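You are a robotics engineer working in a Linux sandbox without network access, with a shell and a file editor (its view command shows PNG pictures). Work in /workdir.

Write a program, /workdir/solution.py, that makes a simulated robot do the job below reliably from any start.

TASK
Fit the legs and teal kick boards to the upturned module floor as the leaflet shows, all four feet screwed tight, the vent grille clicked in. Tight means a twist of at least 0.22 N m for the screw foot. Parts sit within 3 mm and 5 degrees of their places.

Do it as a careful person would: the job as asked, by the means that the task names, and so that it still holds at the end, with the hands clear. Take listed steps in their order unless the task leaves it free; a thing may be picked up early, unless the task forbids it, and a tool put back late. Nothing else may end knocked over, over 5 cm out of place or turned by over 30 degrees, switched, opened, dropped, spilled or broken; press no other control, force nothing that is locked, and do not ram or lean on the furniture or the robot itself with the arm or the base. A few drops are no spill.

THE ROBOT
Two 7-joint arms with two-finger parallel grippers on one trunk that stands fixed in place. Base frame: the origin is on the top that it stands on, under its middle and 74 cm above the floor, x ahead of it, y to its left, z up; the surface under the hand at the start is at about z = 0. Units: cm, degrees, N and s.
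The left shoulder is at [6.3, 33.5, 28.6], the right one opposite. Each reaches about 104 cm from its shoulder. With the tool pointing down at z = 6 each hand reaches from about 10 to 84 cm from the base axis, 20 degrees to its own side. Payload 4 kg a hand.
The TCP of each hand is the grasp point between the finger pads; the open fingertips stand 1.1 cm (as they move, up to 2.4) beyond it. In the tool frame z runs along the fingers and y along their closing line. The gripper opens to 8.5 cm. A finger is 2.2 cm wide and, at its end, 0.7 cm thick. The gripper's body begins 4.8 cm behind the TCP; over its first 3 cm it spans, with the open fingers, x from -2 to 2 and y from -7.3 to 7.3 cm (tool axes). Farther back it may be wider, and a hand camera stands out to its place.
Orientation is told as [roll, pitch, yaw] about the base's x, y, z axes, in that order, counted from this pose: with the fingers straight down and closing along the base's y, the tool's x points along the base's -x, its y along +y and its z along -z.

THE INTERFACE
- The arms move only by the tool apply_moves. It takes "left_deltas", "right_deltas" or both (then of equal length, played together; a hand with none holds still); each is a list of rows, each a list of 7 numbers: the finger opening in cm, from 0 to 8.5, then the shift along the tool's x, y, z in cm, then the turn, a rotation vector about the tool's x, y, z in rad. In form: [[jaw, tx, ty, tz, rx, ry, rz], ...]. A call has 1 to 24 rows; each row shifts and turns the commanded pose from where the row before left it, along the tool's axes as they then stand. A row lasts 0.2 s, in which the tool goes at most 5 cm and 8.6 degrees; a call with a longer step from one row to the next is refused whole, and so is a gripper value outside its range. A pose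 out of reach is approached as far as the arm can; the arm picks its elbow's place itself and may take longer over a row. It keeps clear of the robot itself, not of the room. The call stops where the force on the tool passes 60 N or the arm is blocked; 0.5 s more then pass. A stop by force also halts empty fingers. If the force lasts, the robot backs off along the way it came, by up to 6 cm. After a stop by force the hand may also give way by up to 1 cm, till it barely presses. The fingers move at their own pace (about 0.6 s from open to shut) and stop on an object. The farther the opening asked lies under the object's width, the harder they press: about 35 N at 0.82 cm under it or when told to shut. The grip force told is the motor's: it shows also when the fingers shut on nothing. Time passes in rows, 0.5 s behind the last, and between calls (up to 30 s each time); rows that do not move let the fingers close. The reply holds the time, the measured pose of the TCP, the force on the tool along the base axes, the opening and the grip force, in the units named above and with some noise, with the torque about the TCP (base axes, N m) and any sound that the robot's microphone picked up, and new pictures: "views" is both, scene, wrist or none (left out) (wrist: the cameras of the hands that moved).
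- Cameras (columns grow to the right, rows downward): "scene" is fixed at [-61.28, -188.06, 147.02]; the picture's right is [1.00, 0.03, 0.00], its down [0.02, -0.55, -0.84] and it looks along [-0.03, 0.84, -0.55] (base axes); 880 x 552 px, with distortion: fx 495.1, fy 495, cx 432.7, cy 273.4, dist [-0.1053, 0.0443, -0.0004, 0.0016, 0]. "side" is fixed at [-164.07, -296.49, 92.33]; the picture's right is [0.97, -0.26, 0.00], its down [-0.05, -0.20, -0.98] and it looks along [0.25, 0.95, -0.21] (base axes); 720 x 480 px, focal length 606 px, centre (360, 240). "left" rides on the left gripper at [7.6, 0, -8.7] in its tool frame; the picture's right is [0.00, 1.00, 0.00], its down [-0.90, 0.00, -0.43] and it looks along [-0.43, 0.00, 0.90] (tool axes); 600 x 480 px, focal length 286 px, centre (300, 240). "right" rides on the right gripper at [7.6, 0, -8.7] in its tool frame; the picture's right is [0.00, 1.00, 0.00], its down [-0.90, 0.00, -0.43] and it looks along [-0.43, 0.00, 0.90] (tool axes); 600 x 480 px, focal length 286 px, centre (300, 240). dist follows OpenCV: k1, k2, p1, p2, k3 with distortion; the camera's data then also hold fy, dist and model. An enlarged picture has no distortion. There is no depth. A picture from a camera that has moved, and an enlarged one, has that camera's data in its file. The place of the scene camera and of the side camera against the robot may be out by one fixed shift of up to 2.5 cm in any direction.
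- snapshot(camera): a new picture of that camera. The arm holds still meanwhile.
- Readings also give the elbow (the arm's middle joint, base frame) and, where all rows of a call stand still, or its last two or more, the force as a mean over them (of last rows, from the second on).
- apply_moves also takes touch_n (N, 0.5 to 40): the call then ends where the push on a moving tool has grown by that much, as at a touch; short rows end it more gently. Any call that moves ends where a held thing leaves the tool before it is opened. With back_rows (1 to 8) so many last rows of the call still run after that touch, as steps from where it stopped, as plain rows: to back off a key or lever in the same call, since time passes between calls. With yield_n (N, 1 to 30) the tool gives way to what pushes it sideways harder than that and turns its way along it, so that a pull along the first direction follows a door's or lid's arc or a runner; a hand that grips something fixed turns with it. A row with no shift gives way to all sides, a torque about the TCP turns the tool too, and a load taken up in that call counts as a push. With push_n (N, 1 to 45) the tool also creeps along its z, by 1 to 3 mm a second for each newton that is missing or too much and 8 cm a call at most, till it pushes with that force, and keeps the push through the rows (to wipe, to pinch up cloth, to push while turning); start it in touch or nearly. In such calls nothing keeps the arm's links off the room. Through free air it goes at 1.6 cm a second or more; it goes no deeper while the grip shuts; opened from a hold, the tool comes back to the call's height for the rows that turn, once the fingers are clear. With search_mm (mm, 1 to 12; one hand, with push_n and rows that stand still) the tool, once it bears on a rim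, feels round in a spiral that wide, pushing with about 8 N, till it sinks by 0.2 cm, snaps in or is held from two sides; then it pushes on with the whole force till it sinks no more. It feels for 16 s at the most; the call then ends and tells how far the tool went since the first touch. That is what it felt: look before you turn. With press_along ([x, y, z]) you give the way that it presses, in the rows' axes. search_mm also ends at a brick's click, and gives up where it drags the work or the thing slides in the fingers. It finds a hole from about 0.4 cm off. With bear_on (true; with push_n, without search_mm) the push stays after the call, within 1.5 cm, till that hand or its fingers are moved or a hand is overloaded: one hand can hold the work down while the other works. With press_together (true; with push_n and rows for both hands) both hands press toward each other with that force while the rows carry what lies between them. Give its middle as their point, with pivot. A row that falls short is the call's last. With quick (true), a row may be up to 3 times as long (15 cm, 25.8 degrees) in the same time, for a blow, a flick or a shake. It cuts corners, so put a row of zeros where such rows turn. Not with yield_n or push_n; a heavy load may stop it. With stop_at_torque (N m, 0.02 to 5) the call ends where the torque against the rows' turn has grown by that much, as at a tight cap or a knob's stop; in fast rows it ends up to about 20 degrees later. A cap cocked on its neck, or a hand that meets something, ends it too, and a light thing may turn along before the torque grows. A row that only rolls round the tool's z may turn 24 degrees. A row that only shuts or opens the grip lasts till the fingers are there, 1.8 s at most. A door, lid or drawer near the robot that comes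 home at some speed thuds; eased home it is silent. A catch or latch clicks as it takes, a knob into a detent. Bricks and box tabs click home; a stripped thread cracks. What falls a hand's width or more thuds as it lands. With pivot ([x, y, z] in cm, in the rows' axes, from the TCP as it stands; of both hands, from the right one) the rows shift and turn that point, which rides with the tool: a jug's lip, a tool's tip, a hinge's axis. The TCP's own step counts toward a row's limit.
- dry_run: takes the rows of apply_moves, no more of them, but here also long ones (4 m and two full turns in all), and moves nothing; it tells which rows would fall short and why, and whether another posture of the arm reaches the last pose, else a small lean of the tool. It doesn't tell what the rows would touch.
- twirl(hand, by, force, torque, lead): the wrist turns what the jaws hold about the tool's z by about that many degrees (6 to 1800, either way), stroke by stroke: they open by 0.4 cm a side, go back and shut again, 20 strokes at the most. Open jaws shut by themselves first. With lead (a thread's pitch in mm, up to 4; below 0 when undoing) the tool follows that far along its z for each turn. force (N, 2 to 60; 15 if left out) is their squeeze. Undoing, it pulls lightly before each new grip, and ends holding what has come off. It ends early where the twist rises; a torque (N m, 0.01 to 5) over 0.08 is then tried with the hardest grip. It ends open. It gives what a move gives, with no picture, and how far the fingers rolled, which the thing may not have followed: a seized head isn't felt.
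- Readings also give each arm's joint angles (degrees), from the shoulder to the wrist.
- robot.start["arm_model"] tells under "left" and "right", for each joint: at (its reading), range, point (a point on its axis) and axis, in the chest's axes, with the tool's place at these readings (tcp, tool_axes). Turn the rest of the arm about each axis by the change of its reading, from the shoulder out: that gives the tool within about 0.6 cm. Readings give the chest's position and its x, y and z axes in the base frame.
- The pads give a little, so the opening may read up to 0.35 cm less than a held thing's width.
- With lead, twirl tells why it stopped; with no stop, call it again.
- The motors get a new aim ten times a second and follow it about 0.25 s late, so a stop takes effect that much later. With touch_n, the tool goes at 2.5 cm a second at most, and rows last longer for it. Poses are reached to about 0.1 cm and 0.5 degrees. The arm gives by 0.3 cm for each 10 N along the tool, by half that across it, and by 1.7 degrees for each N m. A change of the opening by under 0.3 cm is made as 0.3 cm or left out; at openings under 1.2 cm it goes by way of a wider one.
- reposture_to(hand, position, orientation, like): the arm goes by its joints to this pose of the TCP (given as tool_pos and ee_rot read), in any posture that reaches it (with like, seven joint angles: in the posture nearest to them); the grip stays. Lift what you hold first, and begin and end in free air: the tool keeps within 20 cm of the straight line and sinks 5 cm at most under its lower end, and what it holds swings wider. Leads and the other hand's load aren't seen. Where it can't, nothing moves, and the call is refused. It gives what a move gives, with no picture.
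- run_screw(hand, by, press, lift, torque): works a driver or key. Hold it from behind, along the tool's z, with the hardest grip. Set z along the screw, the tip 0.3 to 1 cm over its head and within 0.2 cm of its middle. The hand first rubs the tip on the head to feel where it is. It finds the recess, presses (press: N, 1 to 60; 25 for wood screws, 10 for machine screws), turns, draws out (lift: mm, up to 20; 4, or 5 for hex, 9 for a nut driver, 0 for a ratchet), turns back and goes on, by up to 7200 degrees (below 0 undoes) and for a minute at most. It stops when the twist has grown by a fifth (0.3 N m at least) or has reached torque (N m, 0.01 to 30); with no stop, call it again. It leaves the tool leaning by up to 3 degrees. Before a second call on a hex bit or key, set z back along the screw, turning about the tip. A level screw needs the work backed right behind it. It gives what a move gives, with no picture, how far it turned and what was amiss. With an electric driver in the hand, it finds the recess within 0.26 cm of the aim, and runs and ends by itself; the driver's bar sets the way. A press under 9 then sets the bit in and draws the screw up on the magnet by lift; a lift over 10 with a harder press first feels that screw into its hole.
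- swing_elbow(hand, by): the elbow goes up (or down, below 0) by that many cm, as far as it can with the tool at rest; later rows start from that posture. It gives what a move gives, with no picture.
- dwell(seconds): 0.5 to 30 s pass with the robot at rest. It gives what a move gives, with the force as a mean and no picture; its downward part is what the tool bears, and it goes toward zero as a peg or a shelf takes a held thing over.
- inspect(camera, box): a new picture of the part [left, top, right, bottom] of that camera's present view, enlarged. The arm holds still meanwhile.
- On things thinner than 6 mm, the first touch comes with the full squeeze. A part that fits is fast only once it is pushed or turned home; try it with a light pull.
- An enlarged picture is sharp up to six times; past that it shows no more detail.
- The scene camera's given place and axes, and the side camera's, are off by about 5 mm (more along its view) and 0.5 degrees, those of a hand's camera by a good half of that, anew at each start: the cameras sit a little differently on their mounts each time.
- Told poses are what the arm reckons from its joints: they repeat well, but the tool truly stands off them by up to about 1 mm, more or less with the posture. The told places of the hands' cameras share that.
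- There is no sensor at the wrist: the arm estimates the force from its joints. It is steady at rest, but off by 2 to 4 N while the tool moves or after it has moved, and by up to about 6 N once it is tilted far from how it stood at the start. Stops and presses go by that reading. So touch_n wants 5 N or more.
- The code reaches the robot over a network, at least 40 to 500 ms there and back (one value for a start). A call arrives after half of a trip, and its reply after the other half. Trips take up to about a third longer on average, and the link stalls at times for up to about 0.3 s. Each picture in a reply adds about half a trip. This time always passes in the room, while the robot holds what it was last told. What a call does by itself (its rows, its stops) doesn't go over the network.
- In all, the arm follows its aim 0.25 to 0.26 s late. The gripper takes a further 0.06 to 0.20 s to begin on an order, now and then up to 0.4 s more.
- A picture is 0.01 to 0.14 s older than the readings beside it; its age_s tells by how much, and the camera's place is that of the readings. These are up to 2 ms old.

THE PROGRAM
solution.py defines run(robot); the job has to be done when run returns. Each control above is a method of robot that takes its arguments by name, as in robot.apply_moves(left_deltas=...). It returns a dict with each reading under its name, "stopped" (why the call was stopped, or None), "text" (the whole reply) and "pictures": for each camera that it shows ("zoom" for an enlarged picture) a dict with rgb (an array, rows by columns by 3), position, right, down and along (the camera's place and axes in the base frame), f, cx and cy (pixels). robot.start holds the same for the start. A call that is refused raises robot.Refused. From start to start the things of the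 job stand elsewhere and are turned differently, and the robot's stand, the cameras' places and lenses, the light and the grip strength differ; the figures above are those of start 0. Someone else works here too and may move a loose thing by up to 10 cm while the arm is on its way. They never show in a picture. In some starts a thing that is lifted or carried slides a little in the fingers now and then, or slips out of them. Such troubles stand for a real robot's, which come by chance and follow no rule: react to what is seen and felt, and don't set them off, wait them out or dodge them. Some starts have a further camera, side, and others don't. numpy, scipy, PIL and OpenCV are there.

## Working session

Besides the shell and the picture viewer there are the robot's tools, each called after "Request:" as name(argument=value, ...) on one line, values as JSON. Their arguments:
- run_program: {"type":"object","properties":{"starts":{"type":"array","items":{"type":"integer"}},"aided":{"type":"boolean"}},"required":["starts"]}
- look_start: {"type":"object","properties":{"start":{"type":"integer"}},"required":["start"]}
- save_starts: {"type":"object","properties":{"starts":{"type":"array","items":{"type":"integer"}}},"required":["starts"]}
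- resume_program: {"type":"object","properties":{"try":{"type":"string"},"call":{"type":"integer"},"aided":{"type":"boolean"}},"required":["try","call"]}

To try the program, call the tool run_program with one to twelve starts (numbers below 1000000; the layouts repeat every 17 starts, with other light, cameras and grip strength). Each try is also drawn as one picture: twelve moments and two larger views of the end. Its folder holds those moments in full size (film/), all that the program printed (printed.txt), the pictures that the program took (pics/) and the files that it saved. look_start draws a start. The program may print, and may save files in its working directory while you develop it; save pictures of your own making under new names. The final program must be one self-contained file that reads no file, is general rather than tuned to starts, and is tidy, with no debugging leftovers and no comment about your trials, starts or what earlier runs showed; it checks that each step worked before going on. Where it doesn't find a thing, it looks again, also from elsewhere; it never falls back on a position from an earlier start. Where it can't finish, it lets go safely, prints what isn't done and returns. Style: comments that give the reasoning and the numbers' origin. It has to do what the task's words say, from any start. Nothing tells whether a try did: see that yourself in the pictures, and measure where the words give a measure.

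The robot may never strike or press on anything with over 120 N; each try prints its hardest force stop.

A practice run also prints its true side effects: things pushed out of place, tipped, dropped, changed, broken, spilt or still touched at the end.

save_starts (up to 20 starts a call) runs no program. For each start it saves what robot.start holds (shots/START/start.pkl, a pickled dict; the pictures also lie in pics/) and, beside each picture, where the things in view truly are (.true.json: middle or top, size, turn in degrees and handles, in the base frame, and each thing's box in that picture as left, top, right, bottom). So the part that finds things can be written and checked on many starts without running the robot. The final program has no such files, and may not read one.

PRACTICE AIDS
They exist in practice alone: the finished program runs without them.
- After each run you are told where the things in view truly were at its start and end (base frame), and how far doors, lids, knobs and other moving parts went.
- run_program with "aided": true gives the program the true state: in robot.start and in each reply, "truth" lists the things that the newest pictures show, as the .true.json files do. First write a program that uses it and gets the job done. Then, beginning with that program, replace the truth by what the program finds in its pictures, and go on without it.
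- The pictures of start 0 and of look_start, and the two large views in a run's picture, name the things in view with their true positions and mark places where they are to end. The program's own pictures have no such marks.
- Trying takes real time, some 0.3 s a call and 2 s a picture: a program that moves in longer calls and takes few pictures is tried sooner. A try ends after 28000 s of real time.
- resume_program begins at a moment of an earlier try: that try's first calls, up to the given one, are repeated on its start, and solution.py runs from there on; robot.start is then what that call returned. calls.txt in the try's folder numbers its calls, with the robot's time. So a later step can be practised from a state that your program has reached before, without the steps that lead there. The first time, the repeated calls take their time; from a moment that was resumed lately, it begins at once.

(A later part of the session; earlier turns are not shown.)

```bash
cd /workdir && ls && wc -l src/*.py && ls runs | tail -30 && cat src/a_geom.py src/b_parts.py
```

```text
dev
pics
runs
shots
solution.py
src
src_old1
start0
summ.py
  180 src/a_geom.py
  108 src/b_parts.py
  333 src/c_view.py
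  165 src/d_arm.py
   60 src/e_grips.py
  241 src/f_cell.py
  143 src/g_lookout.py
  207 src/h_job.py
 1437 total
015_start0
016_start0
017_start1
017_start15
018_start102
018_start104
018_start105
018_start107
018_start108
018_start109
018_start110
018_start111
018_start112
018_start113
018_start114
018_start115
019_start0
020_start0
021_start1
021_start10
021_start13
021_start15
021_start2
021_start3
021_start4
021_start5
021_start6
021_start7
021_start8
021_start9
from functools import lru_cache
from itertools import product

import cv2
import numpy as np
from numpy.linalg import inv, norm
from scipy.spatial.transform import Rotation

# ------------------------------------------------------------------------------- poses
# A pose is a 4 x 4 matrix, or a stack of them. Units are cm and degrees.

X, Y, Z = np.eye(3)
DOWN = np.diag([-1.0, 1, -1, 1])  # the tool at roll = pitch = yaw = 0


def pose(move=(0, 0, 0), turn=(0, 0, 0)):
    """The pose with this translation and this rotation vector (degrees)."""
    move, turn = np.broadcast_arrays(np.asarray(move, float), np.asarray(turn, float))
    T = np.tile(np.eye(4), move.shape[:-1] + (1, 1))
    T[..., :3, :3] = Rotation.from_rotvec(np.radians(turn).reshape(-1, 3)).as_matrix().reshape(move.shape + (3,))
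    T[..., :3, 3] = move
    return T


def spin(axis, angle):
    return pose(turn=np.multiply.outer(angle, axis))


def apply(T, points):
    return points @ np.swapaxes(T[..., :3, :3], -1, -2) + T[..., None, :3, 3]


def turn_of(T):
    return np.degrees(Rotation.from_matrix(T[..., :3, :3]).as_rotvec())


def gap(A, B):
    """Distance and angle between two poses."""
    D = inv(A) @ B
    return norm(D[..., :3, 3], axis=-1), norm(turn_of(D), axis=-1)


def pointing(position, z):
    """A pose at this position whose z axis runs along z."""
    axis = np.cross(Z, z) + 1e-9 * X
    return pose(position, axis / norm(axis) * np.degrees(np.arccos(z[2] / norm(z))))


def grid(*axes):
    return np.array(list(product(*axes)), float)


def steps(half, step):
    """Evenly spaced values from -half to half, at most a step apart."""
    return np.linspace(-half, half, int(np.ceil(2 * half / step)) + 1)


# ------------------------------------------------------------------------------ solids
# Every thing, the robot included, is a few boxes and tubes. The same solids serve to
# predict edges in a picture, to tell what hides what, and to keep the hands clear.

WOOD, TEAL, BLACK, GREY, OTHER = range(5)
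BOX = -1.0  # in place of a tube's bore


class Solids:
    def __init__(self, T, half, bore, colour):
        self.T, self.half, self.bore, self.colour = T, half, bore, colour

    def __add__(self, other):
        return Solids(*map(np.concatenate, zip(vars(self).values(), vars(other).values())))

    def __getitem__(self, which):
        return Solids(*(field[which] for field in vars(self).values()))

    def __iter__(self):
        return zip(*vars(self).values())

    def moved(self, T):
        return Solids(T @ self.T, self.half, self.bore, self.colour)

    def grown(self, by):
        return Solids(self.T, self.half + by, self.bore, self.colour)

    def local(self, points):
        return (points - self.T[:, None, :3, 3]) @ self.T[:, :3, :3]

    def distance(self, points):
        """Signed distance, solids by points. Bores count as filled."""
        q = np.abs(self.local(points))
        tube = self.bore >= 0
        q[tube, :, 0] = np.hypot(q[tube, :, 0], q[tube, :, 1])
        q[tube, :, 1] = -1e3
        q -= self.half[:, None]
        return norm(np.maximum(q, 0), axis=2) + np.minimum(q.max(axis=2), 0)

    def hide(self, points, eye):
        """Which points are hidden from the eye. The solids are shrunk by a hair, so that
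        they don't hide the points on their own surface."""
        start = self.local(points)
        ray = self.local(eye[None]) - start + 1e-9
        half = self.half[:, None] - 0.03
        a, b = (-half - start) / ray, (half - start) / ray
        enter, leave = np.maximum(np.minimum(a, b).max(axis=2), 0), np.minimum(np.maximum(a, b).min(axis=2), 1)
        start, ray = start[..., :2], ray[..., :2]
        nearest = np.clip(-(start * ray).sum(axis=2) / (ray * ray).sum(axis=2), enter, leave)
        r_in, r_near, r_out = (norm(start + t[..., None] * ray, axis=2) for t in (enter, nearest, leave))
        bore = self.bore[:, None]
        in_wall = (r_near < half[..., 0]) & (np.maximum(r_in, r_out) > bore + 0.03 * (bore > 0))
        return ((enter < leave) & ((bore < 0) | in_wall)).any(axis=0)

    def corners(self):
        """For each solid, points whose convex hull it is."""
        a = np.radians(np.arange(32) * 22.5)
        tube = np.c_[np.cos(a), np.sin(a), np.repeat([-1, 1], 16)]
        box = np.tile(grid((-1, 1), (-1, 1), (-1, 1)), (4, 1))
        return apply(self.T, np.where(self.bore[:, None, None] < 0, box, tube) * self.half[:, None])

    def skin(self, step):
        """Points all over the surface."""
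        points = []
        for T, half, bore, _ in self:
            p = grid(*(steps(h, step) / h for h in half))
            p = p[np.abs(p).max(axis=1) > 0.999]
            if bore >= 0:
                p[:, :2] /= np.maximum(norm(p[:, :2], axis=1), 1)[:, None]
            points.append(apply(T, p * half))
        return np.vstack(points)


def box(x, y, z, colour=OTHER):
    """A box from its ranges along the axes; a single number is a range about zero."""
    ends = np.array([(-r, r) if np.isscalar(r) else sorted(r) for r in (x, y, z)], float)
    return Solids(pose(ends.mean(axis=1))[None], np.diff(ends).T / 2, np.array([BOX]), np.array([colour]))


def tube(x, y, z, radius, colour=OTHER, bore=0.0):
    solid = box((x - radius, x + radius), (y - radius, y + radius), z, colour)
    solid.bore[0] = bore
    return solid


def link(a, b, radius, width=None):
    """A round bar from a to b, or with a width (half, along x) a flat one."""
    a, b = np.asarray(a, float), np.asarray(b, float)
    length = (-radius, norm(b - a) + radius)
    solid = tube(0, 0, length, radius) if width is None else box(width, radius, length)
    return solid.moved(pointing(a, b - a))


def join(solids):
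    solids = list(solids)
    return sum(solids[1:], solids[0])


def fingertip(opening):
    """How far the tips stand beyond the TCP: they swing on 5.7 cm links, from 1.1 cm when
    open to 2.4 cm when shut."""
    return np.sqrt(5.7 ** 2 - (opening / 2 - 0.5) ** 2) - 3.25


@lru_cache(None)
def gripper(opening):
    """The hand in its tool frame. Pads, reach and camera are as told; the linkage and the
    wrist were measured in pictures from the other hand."""
    h, tip = opening / 2, fingertip(opening)
    crank = (0, 6.2 - 0.7 * (1 - h / 4.25) ** 2, -6.4 - 2.3 * h / 4.25)
    finger = (box(1.1, (h, h + 0.7), (tip - 3.8, tip))
              + box(1.0, (h + 0.3, h + 1.5), (tip - 4.5, tip - 1.3))
              + box(1.4, (h + 0.2, h + 3.0), (tip - 5.7, tip - 3.5))
              + link((0, 1.3, -7.8), (0, h + 0.85, tip - 4.5), 0.65, 1.95)
              + link((0, h + 2.6, tip - 5.1), crank, 0.8, 1.1)
              + link((0, 3.1, -8.4), crank, 1.0, 1.5))
    return (finger + finger.moved(spin(Z, 180))
            + box(2.0, 3.5, (-8, -5.1))         # palm
            + box(3.7, 4.2, (-14, -6.6))
            + box((-6.0, 0), 1.8, (-13, -9))    # plug
            + box((3, 9.6), 1.5, (-12, -8))     # camera
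            + box((3, 7.8), 4.8, (-18.5, -14))  # sensor bar
            + tube(0, 0, (-35, -14), 4.7))      # wrist


# ------------------------------------------------------------------------------- parts
# Sizes were measured by fitting these models to pictures. A part's frame stands on the
# middle of its underside as it is fitted, with x along its length.

FLOOR_TOP = 1.8
STUDS = grid((-5.8, 5.8), (-9.5, 9.5))
STUD_TOP = 8.5
EDGE_STEP = 0.35  # spacing of the points that stand for an edge


def segment(a, b):
    """Rows of [point, direction] along a straight edge."""
    a, b = np.asarray(a, float), np.asarray(b, float)
    n = max(1, int(norm(b - a) / EDGE_STEP))
    return np.c_[np.linspace(a, b, 2 * n + 1)[1::2], np.tile((b - a) / norm(b - a), (n, 1))]


def circle(radius, z):
    a = np.linspace(0, 2 * np.pi, max(10, int(2 * np.pi * radius / EDGE_STEP)), endpoint=False)
    return np.c_[radius * np.cos(a), radius * np.sin(a), z + 0 * a, -np.sin(a), np.cos(a), 0 * a]


def moved_edges(T, edges):
    return np.c_[apply(T, edges[:, :3]), edges[:, 3:] @ T[:3, :3].T]


class Kind:
    """What is known of a kind of part: its solids, its edges, the poses it can rest in on
    a level top (given as tilts about x, the usual ones first), and the turns that leave it
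    looking the same."""

    def __init__(self, name, solids, rests=(0,), usual=1, symmetry=1, marks=()):
        self.name, self.solids, self.colour, self.usual = name, solids, solids.colour[0], usual
        self.symmetry, self.round = spin(Z, np.arange(symmetry) * 360 / symmetry), symmetry > 2
        self.skin = solids.skin(1.0)
        self.middle = (self.skin.min(axis=0) + self.skin.max(axis=0)) / 2 * Z
        self.rests = [self.grounded(spin(X, tilt), 0.0) for tilt in rests]
        edges = list(marks)
        for i, (T, half, bore, _) in enumerate(solids):
            if bore < 0:
                ends = grid((-1, 1), (-1, 1), (-1, 1))
                own = [segment(a * half, b * half) for a, b in product(ends, ends) if sorted(b - a) == [0, 0, 2]]
            else:
                own = [circle(r, z) for r in (half[0], bore) if r > 0 for z in (-half[2], half[2])]
            own = moved_edges(T, np.vstack(own))
            seam = np.delete(solids.distance(own[:, :3]), i, axis=0).min(axis=0, initial=1) < 0.01
            edges.append(own[~seam])
        self.fixed_edges = np.vstack(edges)

    def grounded(self, T, height):
        return pose((height - apply(T, self.skin)[:, 2].min()) * Z) @ T

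    def edges(self, eye):
        """The edges, with the outlines that the tubes show to this eye."""
        edges = [self.fixed_edges]
        for T, (radius, _, half), _, _ in self.solids[(self.solids.bore >= 0) & (self.solids.half[:, 2] > 0.5)]:
            x, y, _ = apply(inv(T), eye[None])[0]
            for side in (-1, 1):
                a = np.arctan2(y, x) + side * np.arccos(min(1, radius / np.hypot(x, y)))
                foot = radius * np.array([np.cos(a), np.sin(a), 0])
                edges.append(moved_edges(T, segment(foot - half * Z, foot + half * Z)))
        return np.vstack(edges)


def rings(spacing, offset, z):
    """A board's two rings, on stems from its inner face."""
    return join(tube(x, offset, z, 1.73, BLACK, 1.38) + box((x - 0.6, x + 0.6), (0.6, offset - 1.5), z, BLACK)
                for x in (-spacing, spacing))


# The grille's faces each show three by four dark slots.
SLOTS = [segment((x + dx, y, z + dz), (x + ex, y, z + ez))
         for x, y, z in grid((-3.23, 0, 3.23), (-0.9, 0.9), 1.95 + 0.68 * (np.arange(4) - 1.5))
         for dx, dz, ex, ez in ((-1.25, -0.185, 1.25, -0.185), (-1.25, 0.185, 1.25, 0.185),
                                (-1.44, -0.1, -1.44, 0.1), (1.44, -0.1, 1.44, 0.1))]

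UPRIGHT = np.eye(4)
FLOOR = Kind('floor', box(10, 14, (0, FLOOR_TOP), WOOD) + join(tube(x, y, (FLOOR_TOP, STUD_TOP), 0.39) for x, y in STUDS))
LEG = Kind('leg', tube(0, 0, (0.45, 5.6), 1.29, BLACK, 0.45) + tube(0, 0, (0, 0.45), 2.1, BLACK),
           rests=(0, 99, 180), symmetry=24, marks=[circle(1.29, 0.45)])
FOOT = Kind('foot', tube(0, 0, (0.7, 2.1), 2.1, GREY) + tube(0, 0, (0, 0.7), 1.2, GREY),
            rests=(0, 180, 90), symmetry=24)
SHORT = Kind('short board', box(8.5, 0.6, (0, 5.8), TEAL) + rings(5.8, 3.9, (1.2, 1.9)),
             rests=(0, 90, -13, -142, 180))
LONG = Kind('long board', box(5, 0.6, (0, 2.35), TEAL) + box((-14, -5), 0.6, (0, 5.8), TEAL)
            + box((5, 14), 0.6, (0, 5.8), TEAL) + rings(9.5, 3.5, (2.7, 3.4)), rests=(0, 90, -30, -153, 180))
GRILLE = Kind('grille', box(4.95, 0.65, (0.45, 3.9), GREY)
              + box(5.5, (0.65, 0.9), (0, 3.9), GREY) + box(5.5, (-0.9, -0.65), (0, 3.9), GREY),
              rests=(90, 0, 180), usual=2, symmetry=2, marks=SLOTS)
GRILLE_FLIP = pose(3.9 * Z, 180 * Y)  # top and bottom swapped
# The leaflet stands like a tent; its printed side faces -x.
LEAFLET = Kind('leaflet', join(link((0, y, 0), (0, 0, 26.5), 0.05, 21) for y in (9.65, -9.65)).moved(spin(Z, 90)))
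KIT = {LEG: 4, SHORT: 2, LONG: 1, FOOT: 4, GRILLE: 1}  # in the leaflet's order


class Part:
    def __init__(self, kind, T):
        self.kind, self.T = kind, T

    @property
    def solids(self):
        return self.kind.solids.moved(self.T)

    @property
    def middle(self):
        return apply(self.T, self.kind.middle[None])[0]
```

```bash
cd /workdir && cat src/c_view.py
```

```text
# ---------------------------------------------------------------------------- pictures

CAMERA = np.array([7.65, 0, -8.65])  # in the tool frame, as told


class View:
    """One picture from a hand's camera, with the robot as it stood."""

    def __init__(self, arm, picture, robot_solids):
        self.arm = arm
        u, _, vt = np.linalg.svd(np.array([picture['right'], picture['down'], picture['along']]).T)
        # The place comes from the tool's reading, so that what is seen and what is
        # commanded share one frame.
        self.told = pose(apply(arm.T, CAMERA[None])[0])
        self.told[:3, :3] = u @ vt
        self.f, self.centre = picture['f'], np.array([picture['cx'], picture['cy']]) - 0.5
        self.image = cv2.GaussianBlur(np.asarray(picture['rgb'], np.float32), (0, 0), 0.8)
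        self.size = np.array(self.image.shape[1::-1])
        self.robot_solids = robot_solids[robot_solids.distance(self.eye[None])[:, 0] > 0.5]  # all but the camera itself
        self.free = ~self.mask(self.robot_solids, 4)
        # Ratios of colours hardly change with light and shade. In log(red / blue) the bench
        # lies about 0.5 above all that is black, grey or white, whatever the colour cast,
        # and in log(green / red) teal lies about 0.45 above them.
        red, green, blue = np.moveaxis(np.log(self.image + 6), 2, 0)
        self.warm = red - blue
        if arm.warmth is None:
            arm.warmth = np.percentile(self.warm[self.free & (self.warm > 0.28)], 40)
        self.thing = np.clip((arm.warmth - 0.12 - self.warm) / 0.16, 0, 1)
        self.teal = np.clip((green - red - 0.1) / 0.15, 0, 1)
        self.plain = self.thing * (1 - self.teal)

    @property
    def camera(self):
        return self.told @ self.arm.mount

    @property
    def eye(self):
        return self.camera[:3, 3]

    def pixels(self, points):
        q = apply(inv(self.camera), points)
        return q[..., :2] / np.maximum(q[..., 2:], 0.05) * self.f + self.centre

    def cast(self, pixels, height):
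        """Where the rays through these pixels meet a level plane."""
        rays = np.c_[(pixels - self.centre) / self.f, np.ones(len(pixels))] @ self.camera[:3, :3].T
        return self.eye + rays * (height - self.eye[2]) / np.minimum(rays[:, 2:], -1e-3)

    def shows(self, pixels, border=4):
        return ((pixels > border) & (pixels < self.size - 1 - border)).all(axis=-1)

    def field(self, colour):
        return self.teal if colour == TEAL else self.plain

    def mask(self, solids, widen=0):
        """The pixels that these solids cover. Rings are left open."""
        mask = np.zeros(self.size[::-1], np.uint8)
        for corners, bore in zip(solids.corners(), solids.bore):
            depth = apply(inv(self.camera), corners)[:, 2]
            front, back = corners[depth > 1], corners[depth <= 1]
            if len(front) == 0:
                continue
            share = ((depth[depth > 1, None] - 1) / (depth[depth > 1, None] - depth[None, depth <= 1]))[..., None]
            cut = (front[:, None] + share * (back[None] - front[:, None])).reshape(-1, 3)
            outline = np.round(16 * self.pixels(np.vstack([front, cut]))).astype(np.int32)
            if bore > 1 and len(back) == 0:
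                width = max(1, int(0.8 * self.f / depth.mean()))
                cv2.polylines(mask, [(outline[:16] + outline[16:]) // 2], True, 1, width, shift=4)
            else:
                cv2.fillConvexPoly(mask, cv2.convexHull(outline), 1, shift=4)
        return widened(mask, widen)


def lookup(field, pixels):
    x, y = np.moveaxis(np.rint(pixels).astype(int), -1, 0)
    return field[np.clip(y, 0, field.shape[0] - 1), np.clip(x, 0, field.shape[1] - 1)]


def widened(mask, by):
    """The mask grown by so many pixels, or shrunk if below zero."""
    kernel = cv2.getStructuringElement(cv2.MORPH_ELLIPSE, (2 * abs(by) + 1,) * 2)
    return (cv2.dilate if by > 0 else cv2.erode)(mask.astype(np.uint8), kernel) > 0


# ----------------------------------------------------------------------- fitting edges

TRIALS = np.vstack([np.zeros(6), np.random.default_rng(0).uniform(-1, 1, (2500, 6))])


class Edges:
    """The edges of a part that one view should show, and the contrast found across them."""

    def __init__(self, part, view, screens):
        edges = moved_edges(part.T, part.kind.edges(apply(inv(part.T), view.eye[None])[0]))
        edges = edges[view.shows(view.pixels(edges[:, :3]))]
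        keep = ~join([part.solids, view.robot_solids, *screens]).hide(edges[:, :3], view.eye)
        self.view, self.points, self.pixels = view, edges[keep, :3], view.pixels(edges[keep, :3])
        along = view.pixels(self.points + EDGE_STEP * edges[keep, 3:]) - self.pixels
        length = norm(along, axis=1) + 1e-9
        self.along = along / length[:, None]
        self.across = self.along[:, ::-1] * [-1, 1]
        self.weight = np.minimum(length / 5, 1)  # points closer than 5 px tell the same
        # How many pixels an edge shifts across itself for each cm that its point moves.
        depth = apply(inv(view.camera), self.points)[:, 2:]
        slope = np.c_[self.across * view.f, -(self.across * (self.pixels - view.centre)).sum(axis=1)] / depth
        self.slope = slope @ view.camera[:3, :3].T

    def shifts(self, frame):
        """Pixels per cm along, and per degree about, the axes of this frame."""
        R = frame[:3, :3]
        return np.c_[self.slope @ R, np.radians(np.cross(self.points - frame[:3, 3], self.slope)) @ R]

    def contrast(self, offsets):
        """The change of colour per pixel at these evenly spaced offsets across each edge."""
        at = self.pixels[:, None] + offsets[:, None] * self.across[:, None]
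        colours = [sum(cv2.remap(self.view.image, np.float32(at + (side * self.across + t * self.along)[:, None]), None,
                                 cv2.INTER_LINEAR, borderMode=cv2.BORDER_REPLICATE) for t in (-1.5, 0, 1.5)) / 3
                   for side in (-0.5, 0.5)]
        return norm(colours[1] - colours[0], axis=2)

    def nearest(self, reach):
        """The offset of the best edge within reach, and how far to trust it (0 to 1)."""
        offsets = steps(reach + 0.5, 0.5)
        c = self.contrast(offsets)
        peaks = c[:, 1:-1] * (c[:, 1:-1] >= c[:, 2:]) * (c[:, 1:-1] > c[:, :-2])
        j = (peaks * np.exp(-(offsets[1:-1] / reach) ** 2)).argmax(axis=1)
        before, top, after = (c[np.arange(len(c)), j + k] for k in range(3))
        between = 0.5 * (before - after) / np.minimum(before - 2 * top + after, -1e-6)
        # Grain and noise give up to 2 grey levels per pixel.
        return (offsets[j + 1] + np.clip(between, -1, 1) * (offsets[1] - offsets[0]),
                np.clip((peaks.max(axis=1) > 0) * (top - 2) / 8, 0, 1))


def seen_edges(parts, views, screens):
    found = (Edges(part, view, [*screens, *(p.solids for p in parts if p is not part)])
             for part in parts for view in views)
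    return [edges for edges in found if len(edges.points) > 3]


def fit(parts, views, play, axes=UPRIGHT, screens=(), calibrate=False):
    """Moves the parts, as one rigid body, to where their edges lie on those in the views.
    play tells how far they may be off: cm along and degrees about the given axes. With
    calibrate, the cameras' mounts are fitted too. Returns the share of edges that match."""
    play = np.maximum(np.array(play, float), 0.004)
    frame = pose(np.mean([part.middle for part in parts], axis=0))
    frame[:3, :3] = axes[:3, :3]
    arms = list({view.arm.name: view.arm for view in views}.values()) if calibrate else []

    def move(twist):
        D = frame @ pose(twist[:3], twist[3:6]) @ inv(frame)
        for part in parts:
            part.T = D @ part.T
        for k, arm in enumerate(arms, 1):
            arm.mount = arm.mount @ pose(*twist[6 * k:6 * k + 6].reshape(2, 3))

    # First try many poses, in a shrinking range: following the nearest edge would lock on
    # to a parallel one.
    total, span = np.zeros(6 + 6 * len(arms)), play
    for _ in range(0 if calibrate else 3):
        score, widest = np.zeros(len(TRIALS)), 0
        for edges in seen_edges(parts, views, screens):
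            shifts = edges.shifts(frame) @ (TRIALS * span).T
            reach = int(min(np.abs(shifts).max(), 80)) + 2
            c = edges.contrast(np.arange(-reach, reach + 1.0))
            c = cv2.GaussianBlur(c / (c + 8), (0, 1), max(0.7, reach / 14))
            index = np.clip(np.rint(shifts).astype(int) + reach, 0, 2 * reach)
            score += edges.weight @ np.take_along_axis(c, index, axis=1)
            widest = max(widest, reach)
        twist = span * TRIALS[(score * (1 - 0.03 * (TRIALS ** 2).mean(axis=1))).argmax()]
        move(np.r_[twist, total[6:] * 0])
        total[:6] += twist
        span = span / 3
        if widest < 12:
            break

    # Then least squares, with outliers weighted down. The mounts are off by about 3 mm and 0.3 degrees.
    spread = np.r_[play / 2, [0.3] * 6 * len(arms)]
    match = 0.0
    for reach in (7, 5, 3, 2, 2) if calibrate else (3, 2, 2):
        found = seen_edges(parts, views, screens)
        if not found:
            return 0.0
        J = np.vstack([np.hstack([e.shifts(frame)] + [-e.shifts(e.view.camera) * (e.view.arm is arm) for arm in arms])
                       for e in found])
        offsets, trust = np.hstack([e.nearest(reach) for e in found])
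        weight = np.hstack([e.weight for e in found])
        twist = np.zeros(len(total))
        for _ in range(5):
            w = weight * trust / (1 + ((offsets - J @ twist) / (0.3 * reach)) ** 2)
            twist = np.linalg.solve(J.T * w @ J + np.diag(spread ** -2), J.T @ (w * offsets) - total / spread ** 2)
        move(twist)
        total += twist
        match = np.average((np.abs(offsets - J @ twist) < 1) * (trust > 0.15), weights=weight)
    return match


# ---------------------------------------------------------------------- finding things

def best_cover(poses, points, signs, views, fields):
    """The pose at which the points fall best on the views' fields, and its score. Points with
    a negative sign should miss them. Views count as far as they show the points."""
    total, count = np.zeros(len(poses)), np.full(len(poses), len(points) / 4)
    moved = apply(poses, points)
    for view, field in zip(views, fields):
        pixels = view.pixels(moved)
        valid = view.shows(pixels) & lookup(view.free, pixels)
        total += (lookup(field, pixels) * valid) @ signs
        count += valid.sum(axis=1)
    return poses[(total / count).argmax()], (total / count).max()


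def level_poses(x, y, yaw):
    trials = grid(x, y, [0], [0], [0], yaw)
    return pose(trials[:, :3], trials[:, 3:])


def find_floor(views):
    """The floor is a smooth panel with a sharp outline, lying about square before the robot."""
    outline = FLOOR.fixed_edges[np.isclose(FLOOR.fixed_edges[:, 2], FLOOR_TOP), :3][::5]
    fields = []
    for view in views:
        slope = norm(np.dstack(np.gradient(view.image, axis=(0, 1))), axis=2)
        fields.append(cv2.GaussianBlur(slope / (slope + 6), (0, 0), 2.5))
    T, _ = best_cover(level_poses(32 + steps(10, 0.7), steps(40, 0.7), steps(6, 3)),
                      np.vstack([outline, outline * [0.82, 0.87, 1]]), np.repeat([1, -1], len(outline)), views, fields)
    floor = Part(FLOOR, T)
    # One view at a time, since the cameras are not calibrated yet.
    if max(fit([Part(FLOOR, T)], [view], (1, 1, 0.4, 1, 1, 3)) * (share_seen(floor, view) > 0.6) for view in views) > 0.5:
        return floor


def find_leaflet(floor, views):
    """The leaflet's white margin, against the wood before and beside it."""
    def border(inset):
        rise = np.linspace(0.08, 0.6, 10)
        low = [(-9.65 + 0.34 * inset if inset > 0 else -9.65 + inset, y, max(0, inset)) for y in steps(20, 2)]
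        return np.array(low + [(-9.65 * (1 - t), side * (21 - inset), 26.5 * t) for t in rise for side in (-1, 1)])
    T, score = best_cover(level_poses(60 + steps(10, 0.7), floor.T[1, 3] + steps(20, 0.7), steps(12, 2)),
                          np.vstack([border(0.7), border(-0.7)]), np.repeat([1, -1], len(border(1))), views,
                          [cv2.GaussianBlur(view.plain, (0, 0), 3) for view in views])
    if score > 0.2:
        return Part(LEAFLET, T)


def share_seen(part, view, screens=()):
    points = apply(part.T, part.kind.skin[::5])
    pixels = view.pixels(points)
    seen = view.shows(pixels) & lookup(view.free, pixels)
    return (seen & ~join(screens).hide(points, view.eye) if screens else seen).mean()


def backing(part, view, screens):
    """How well the part's silhouette is filled by its colour and not overrun by it: about 0.9
    where it is there, 0 where not."""
    own = part.solids
    body = view.mask(own[own.colour == part.kind.colour])
    px = max(1, round(0.12 * view.f / norm(part.middle - view.eye)))  # 1.2 mm, in pixels
    inside = widened(body, -px) & view.free
    around = widened(body, 5 * px) & ~view.mask(own, 2 * px) & view.free & ~view.mask(join(screens), 3)
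    field = view.field(part.kind.colour)
    filled = field if part.kind.colour != TEAL else np.maximum(field, view.mask(own[own.colour != TEAL]) * view.thing)
    return (filled[inside].mean() if inside.any() else 0) - (field[around].mean() if around.any() else 0)


def brightness(part, view):
    """The part's brightness against that of the wood about it."""
    body = view.mask(part.solids) & view.free
    grey = view.image.mean(axis=2)
    wood = widened(body, 14) & (view.thing < 0.2)
    return np.median(grey[body]) / np.median(grey[wood]) if body.any() and wood.any() else 0.8


def likeness(part, views, screens):
    """Fits a part that lies on a top to the views, and tells how well it explains them (0 to 1)."""
    match = fit([part], views, (1, 1, 0, 0, 0, 8), screens=screens)
    backed = [backing(part, view, screens) for view in views]
    # Legs show about half the wood's brightness, feet nearly one and a half times it.
    light = np.median([brightness(part, view) for view in views])
    return 0.6 * np.median(backed) + 0.4 * match - 0.3 * (light > 1 if part.kind is LEG else light < 0.65)


def support(floor, kind, spot):
    """The height at which a part rests there: on the floor's panel, in the rack's slots or on the bench."""
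    x, y, _ = apply(inv(floor.T), spot[None])[0]
    if abs(x) < 10 and abs(y) < 14:
        return FLOOR_TOP
    return 0.5 if kind.colour == TEAL and abs(x - 2) < 4 and 17 < y < 40.5 else 0.0


def identify(kinds, spot, floor, views, screens):
    """The part of one of these kinds that best explains what the views show near this spot,
    or None. The usual ways to lie are tried first."""
    best, top = None, 0.68
    for usual, kind in product((True, False), kinds):
        if not usual and top > 0.82:
            break
        body = kind.solids[kind.solids.colour == kind.colour].skin(1.0)
        points, reach = body[::len(body) // 50], 1.3 + 0.3 * body[:, 0].max()
        for rest in kind.rests[:kind.usual] if usual else kind.rests[kind.usual:]:
            centred = pose(support(floor, kind, spot) * Z - apply(rest, kind.middle[None])[0] * [1, 1, 0]) @ rest
            near = sorted((v for v in views if share_seen(Part(kind, pose(spot) @ centred), v, screens) > 0.5),
                          key=lambda v: norm(v.eye - spot))[:5]
            turns = [0] if kind.round and abs(rest[2, 2]) > 0.99 else np.arange(0, 360, 10)
            shifts = steps(reach, max(0.6, reach / 6))
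            T, cover = best_cover(level_poses(spot[0] + shifts, spot[1] + shifts, turns) @ centred, points,
                                  np.ones(len(points)), near,
                                  [cv2.GaussianBlur(v.field(kind.colour), (0, 0), 2) for v in near])
            if cover < 0.4:
                continue
            # The silhouette hardly tells a part from the same turned end for end; its edges do.
            about = pose(Part(kind, T).middle)
            T = kind.grounded(T, support(floor, kind, about[:3, 3]))
            for turn in (0, 180) if len(turns) > 1 and kind is not GRILLE else (0,):
                part = Part(kind, about @ spin(Z, turn) @ inv(about) @ T)
                score = likeness(part, near, screens)
                if score > top:
                    best, top = part, score
    return best


def blobs(view, known):
    """What the view shows besides wood and the known solids: for each patch of a part's
    size, whether it is teal, and the pixel at its middle."""
    unknown = view.free & ~view.mask(known, 4)
    for teal, field in ((True, view.teal), (False, view.plain)):
        patches = cv2.morphologyEx(np.uint8((field > 0.5) & unknown), cv2.MORPH_OPEN, np.ones((5, 5)))
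        _, _, stats, middles = cv2.connectedComponentsWithStats(patches)
        for area, middle in zip(stats[1:, cv2.CC_STAT_AREA], middles[1:]):
            q = apply(inv(view.camera), view.cast(middle[None], 2))[0]
            if 6 < area * (q[2] / view.f) ** 2 * q[2] / norm(q) < (220 if teal else 90):
                yield teal, middle
```

```bash
cd /workdir && cat src/d_arm.py src/e_grips.py
```

```text
# -------------------------------------------------------------------------------- arms

class Setback(Exception):
    """A step did not work out and may be tried again. With a spot, a part went missing there."""

    def __init__(self, why, spot=None):
        super().__init__(why)
        self.spot = spot


class Arm:
    """One arm. The robot picks the elbow's place itself, so plans are made for the plain
    elbow-up posture, in which the arm has six joints and one solution for each pose."""

    # Joint ranges as told, for base, shoulder, elbow, forearm roll, wrist bend, wrist roll.
    # The wrist bend is kept on one side of straight, and short of where the camera comes
    # near the forearm.
    LOW = np.array([-170, -120, 8, -170, -1, -172])
    HIGH = np.array([170, 120, 143, 170, 105, 172])
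    ROW = 4.6, 8.0  # a little under the longest row allowed

    def __init__(self, robot, name, readings):
        self.robot, self.name, self.readings = robot, name, readings
        model = robot.start['arm_model'][name]
        points = np.array(model['point']) + robot.start['chest position']
        self.shoulder = np.r_[points[0, :2], points[1, 2]]
        self.upper, self.fore = norm(points[3] - points[1]), norm(points[5] - points[3])
        self.hand = norm(np.array(model['tcp']) - model['point'][5])
        self.roll_sign = np.sign(np.dot(model['axis'][6], model['tool_axes'][2]))
        self.jaw = 8.5
        self.mount = np.eye(4)  # how the camera really sits, against its told place
        self.warmth = None  # of the bench's colour, as this camera sees it
        self.heard = ''  # the sounds during its moves
        self.load = self.grip = None  # the part in the hand, and how it is held

    def reading(self, name):
        return np.array(self.readings[f'{self.name}_{name}'])

    @property
    def T(self):
        turn = Rotation.from_euler('xyz', self.reading('ee_rot'), degrees=True)
        return pose(self.reading('tool_pos'), turn.as_rotvec(degrees=True)) @ DOWN

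    @property
    def width(self):
        return float(self.reading('grip_width'))

    def joints(self, T):
        w = T[..., :3, 3] - self.hand * T[..., :3, 2] - self.shoulder
        bend = np.arccos(np.clip(((w * w).sum(axis=-1) - self.upper ** 2 - self.fore ** 2)
                                 / (2 * self.upper * self.fore), -1, 1))
        heading = np.arctan2(w[..., 1], w[..., 0])
        rise = (np.arctan2(np.hypot(w[..., 0], w[..., 1]), w[..., 2])
                - np.arctan2(self.fore * np.sin(bend), self.upper + self.fore * np.cos(bend)))
        W = spin(Y, -np.degrees(rise + bend)) @ spin(Z, -np.degrees(heading)) @ T @ spin(Z, 180)
        return np.degrees(np.stack([heading, rise, bend, np.arctan2(W[..., 1, 2], W[..., 0, 2]),
                                    np.arccos(np.clip(W[..., 2, 2], -1, 1)),
                                    np.arctan2(W[..., 2, 1], -W[..., 2, 0])], axis=-1))

    def frames(self, q):
        """The poses of elbow and tool at these joint angles."""
        q = np.moveaxis(q, -1, 0)
        elbow = pose(self.shoulder) @ spin(Z, q[0]) @ spin(Y, q[1]) @ pose(self.upper * Z) @ spin(Y, q[2])
        return elbow, (elbow @ pose(self.fore * Z) @ spin(Z, q[3]) @ spin(Y, q[4]) @ spin(Z, q[5] + 180)
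                       @ pose(self.hand * Z))

    def strain(self, T):
        """0 for a comfortable pose, rising to about 1 at a joint's limit, infinite beyond."""
        q = self.joints(T)
        room = np.minimum(q - self.LOW, self.HIGH - q)
        tight = np.maximum(0, 1 - room / [20, 20, 12, 60, 15, 30]) ** 2
        return np.where(room.min(axis=-1) > 0, tight.sum(axis=-1), np.inf)

    def posture(self):
        """The present joint angles, with the wrist roll on the side where it really is."""
        q = self.joints(self.T)
        q[5] += 360 * np.round((self.roll_sign * self.reading('joint angles')[6] - q[5]) / 360)
        return q

    def sweep(self, a, b, rows=1.0):
        """The tool's poses, so many rows apart, as the joints go evenly from a to b."""
        fine = self.frames(np.linspace(a, b, 21))[1]
        n = max(1, int(np.ceil(20 / rows * (np.array(gap(fine[:-1], fine[1:])).T / self.ROW).max())))
        return self.frames(np.linspace(a, b, n + 1))[1][1:]

    def limbs(self, T=None):
        """Base, upper arm and forearm as they stand now, or would with the tool at T.
        The tubes are 9 cm thick."""
        elbow = self.reading('elbow') if T is None else self.frames(self.joints(T))[0][:3, 3]
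        wrist = apply(self.T if T is None else T, -self.hand * Z[None])[0]
        return (tube(*self.shoulder[:2], (0, self.shoulder[2] + 5), 5.2)
                + link(self.shoulder, elbow, 5.2) + link(elbow, wrist, 4.8))

    def body(self, T=None):
        opening = round(min(self.width, 8.5), 1)
        return self.limbs(T) + gripper(opening).moved(self.T if T is None else T)

    def call(self, method, **arguments):
        try:
            reply = getattr(self.robot, method)(**arguments)
        except self.robot.Refused as refusal:
            raise Setback(f'the robot refused a move ({refusal})')
        self.readings.update(reply)
        self.heard += str(reply.get('heard', ''))
        if self.load:
            self.load.T = self.T @ self.grip.hold
            if self.jaw == 0 and self.width < self.grip.width - 0.6:
                part, self.load = self.load, None
                raise Setback(f'the {part.kind.name} slipped out of the fingers', part.middle)
        return reply

    def play(self, moves, **options):
        """Runs moves, given as poses in the tool frame, and tells why they were stopped."""
        rows = [[self.jaw, *D[:3, 3].tolist(), *np.radians(turn_of(D)).tolist()] for D in moves]
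        return self.call('apply_moves', **{self.name + '_deltas': rows}, **options)

    def follow(self, path, **options):
        """Goes along poses that lie a row apart. Returns why it was stopped, or None."""
        for i in range(0, len(path), 24):
            poses = np.concatenate([self.T[None], path[i:i + 24]])
            if (np.array(gap(poses[0], poses[1])) > (4.95, 8.55)).any():
                return 'off its path'
            stopped = self.play(inv(poses[:-1]) @ poses[1:], **options)['stopped']
            if stopped:
                return stopped

    def line(self, goal, step=ROW[0], **options):
        """Goes straight to the goal, in rows of at most this length."""
        start = self.T
        D = inv(start) @ goal
        n = max(1, int(np.ceil(max(np.array(gap(start, goal)) / (step, self.ROW[1])))))
        share = np.arange(1, n + 1)[:, None] / n
        return self.follow(start @ pose(share * D[:3, 3], share * turn_of(D)), **options)

    def settle(self, goal):
        """One move ends up to 1 mm off; a correction or two bring that to 0.4 mm."""
        for _ in range(3):
            if (np.array(gap(self.T, goal)) < (0.04, 0.3)).all():
                break
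            self.line(goal)

    def set_jaw(self, opening):
        self.jaw = opening
        self.play([UPRIGHT])

    def close(self, part, grip):
        """Shuts the fingers on the part. They read up to 0.35 cm less than its width."""
        self.set_jaw(0.0)
        if not -0.45 < self.width - grip.width < 0.25:
            self.set_jaw(grip.opening)
            return False
        self.load, self.grip = part, grip
        return True

    def release(self):
        self.load = None
        self.set_jaw(self.grip.opening)

    def back_off(self, by):
        self.line(self.T @ pose(-by * Z))

    def rise(self, by):
        self.line(pose(by * Z) @ self.T)


# ------------------------------------------------------------------------------- grips

class Grip:
    """A way to hold a part: the tool's pose in the part's frame, the part's width between
    the pads, and a cost that ranks the grips."""

    def __init__(self, T, width, cost=0.0):
        self.T, self.hold, self.width, self.cost = T, inv(T), width, cost
        self.opening = width + 2.0


def grips(kind, points, approaches, closing, width, bite, leans, cost=0.0):
    """Grips on these points of a part. The hand comes along an approach, leaning about its
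    closing line, and the fingertips' deepest corner reaches by bite past the point."""
    found = []
    for point, approach, side, lean in product(points, approaches, (1,) if kind.round else (1, -1), leans):
        y = side * closing
        z = spin(y, lean)[:3, :3] @ approach
        reach = (bite - 1.1 * abs(np.sin(np.radians(lean)))) / np.cos(np.radians(lean))
        T = pose(point + (reach - fingertip(width)) * z)
        T[:3, :3] = np.c_[np.cross(y, z), y, z]
        if gripper(width + 0.2).distance(apply(inv(T), kind.skin)).min() > 0:
            found.append(Grip(T, width, cost + abs(lean) / 40 + (lean / 45) ** 2 + 0.03 * abs(point[0])))
    return found


def leans(most):
    return np.arange(-most, most + 1, 15)


# The first grips of each kind are those that fit it. The others take a part that lies on
# its side or its head; their bite leaves the fingertips 2.5 mm above the bench.
GRIPS = {
    LEG: grips(LEG, [(0, 0, 3.8)], [-Z, Z], Y, 2.58, 1.2, leans(45))
    + grips(LEG, [(0, 0, 3.0)], [X], Y, 2.58, 1.2, leans(45), 0.3),
    FOOT: grips(FOOT, [(0, 0, 1.4)], [-Z], Y, 4.2, 0.7, leans(30))
    + grips(FOOT, [(0, 0, 1.4)], [Z], Y, 4.2, 0.45, leans(30))
    + grips(FOOT, [(0, 0, 1.4)], [X], Y, 4.2, 1.2, leans(45), 0.3),
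    SHORT: grips(SHORT, grid((0, -1.5, 1.5), [0], [4.4]), [-Z], Y, 1.2, 1.2, leans(30))
    + grips(SHORT, grid((0, -2.5, 2.5), [0], [1.4]), [Z], Y, 1.2, 1.2, leans(30))
    + grips(SHORT, grid((0, -2.5, 2.5), [0], [2.9]), [Y, -Y], Z, 5.8, 0.35, leans(30)),
    LONG: grips(LONG, grid((0, -1.5, 1.5), [0], [1.6]), [-Z], Y, 1.2, 0.7, leans(30))
    + grips(LONG, grid((0, -3, 3), [0], [1.2]), [Z], Y, 1.2, 0.8, leans(30))
    + grips(LONG, grid((0, -3, 3), [0], [1.17]), [Y, -Y], Z, 2.35, 0.35, leans(30)),
    GRILLE: grips(GRILLE, grid((0, -0.8, 0.8), [0], [2.5]), [-Z], Y, 1.8, 1.3, leans(15))
    + grips(GRILLE, grid((0, -3.7, 3.7), [0], [1.4]), [Z], Y, 1.8, 1.3, leans(30))
    + grips(GRILLE, grid((0, -3.7, 3.7), [0], [1.95]), [Y, -Y], Z, 3.9, 0.65, leans(30)),
}

# The leaflet's places, in the floor's frame: the long board closes the side marked FRONT.
# With each goes the height above it from which on the part slides over a stud or into the notch.
PLACES = {
    LEG: ([pose((x, y, FLOOR_TOP)) for x, y in STUDS], 6.7),
    SHORT: ([pose((0, -13.4, FLOOR_TOP)), pose((0, 13.4, FLOOR_TOP), 180 * Z)], 5.5),
    LONG: ([pose((-9.3, 0, FLOOR_TOP), -90 * Z)], 5.8),
    FOOT: ([pose((x, y, 7.4)) for x, y in STUDS], 1.1),
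    GRILLE: ([pose((-9.3, 0, 3.7), -90 * Z)], 3.9),
}
```

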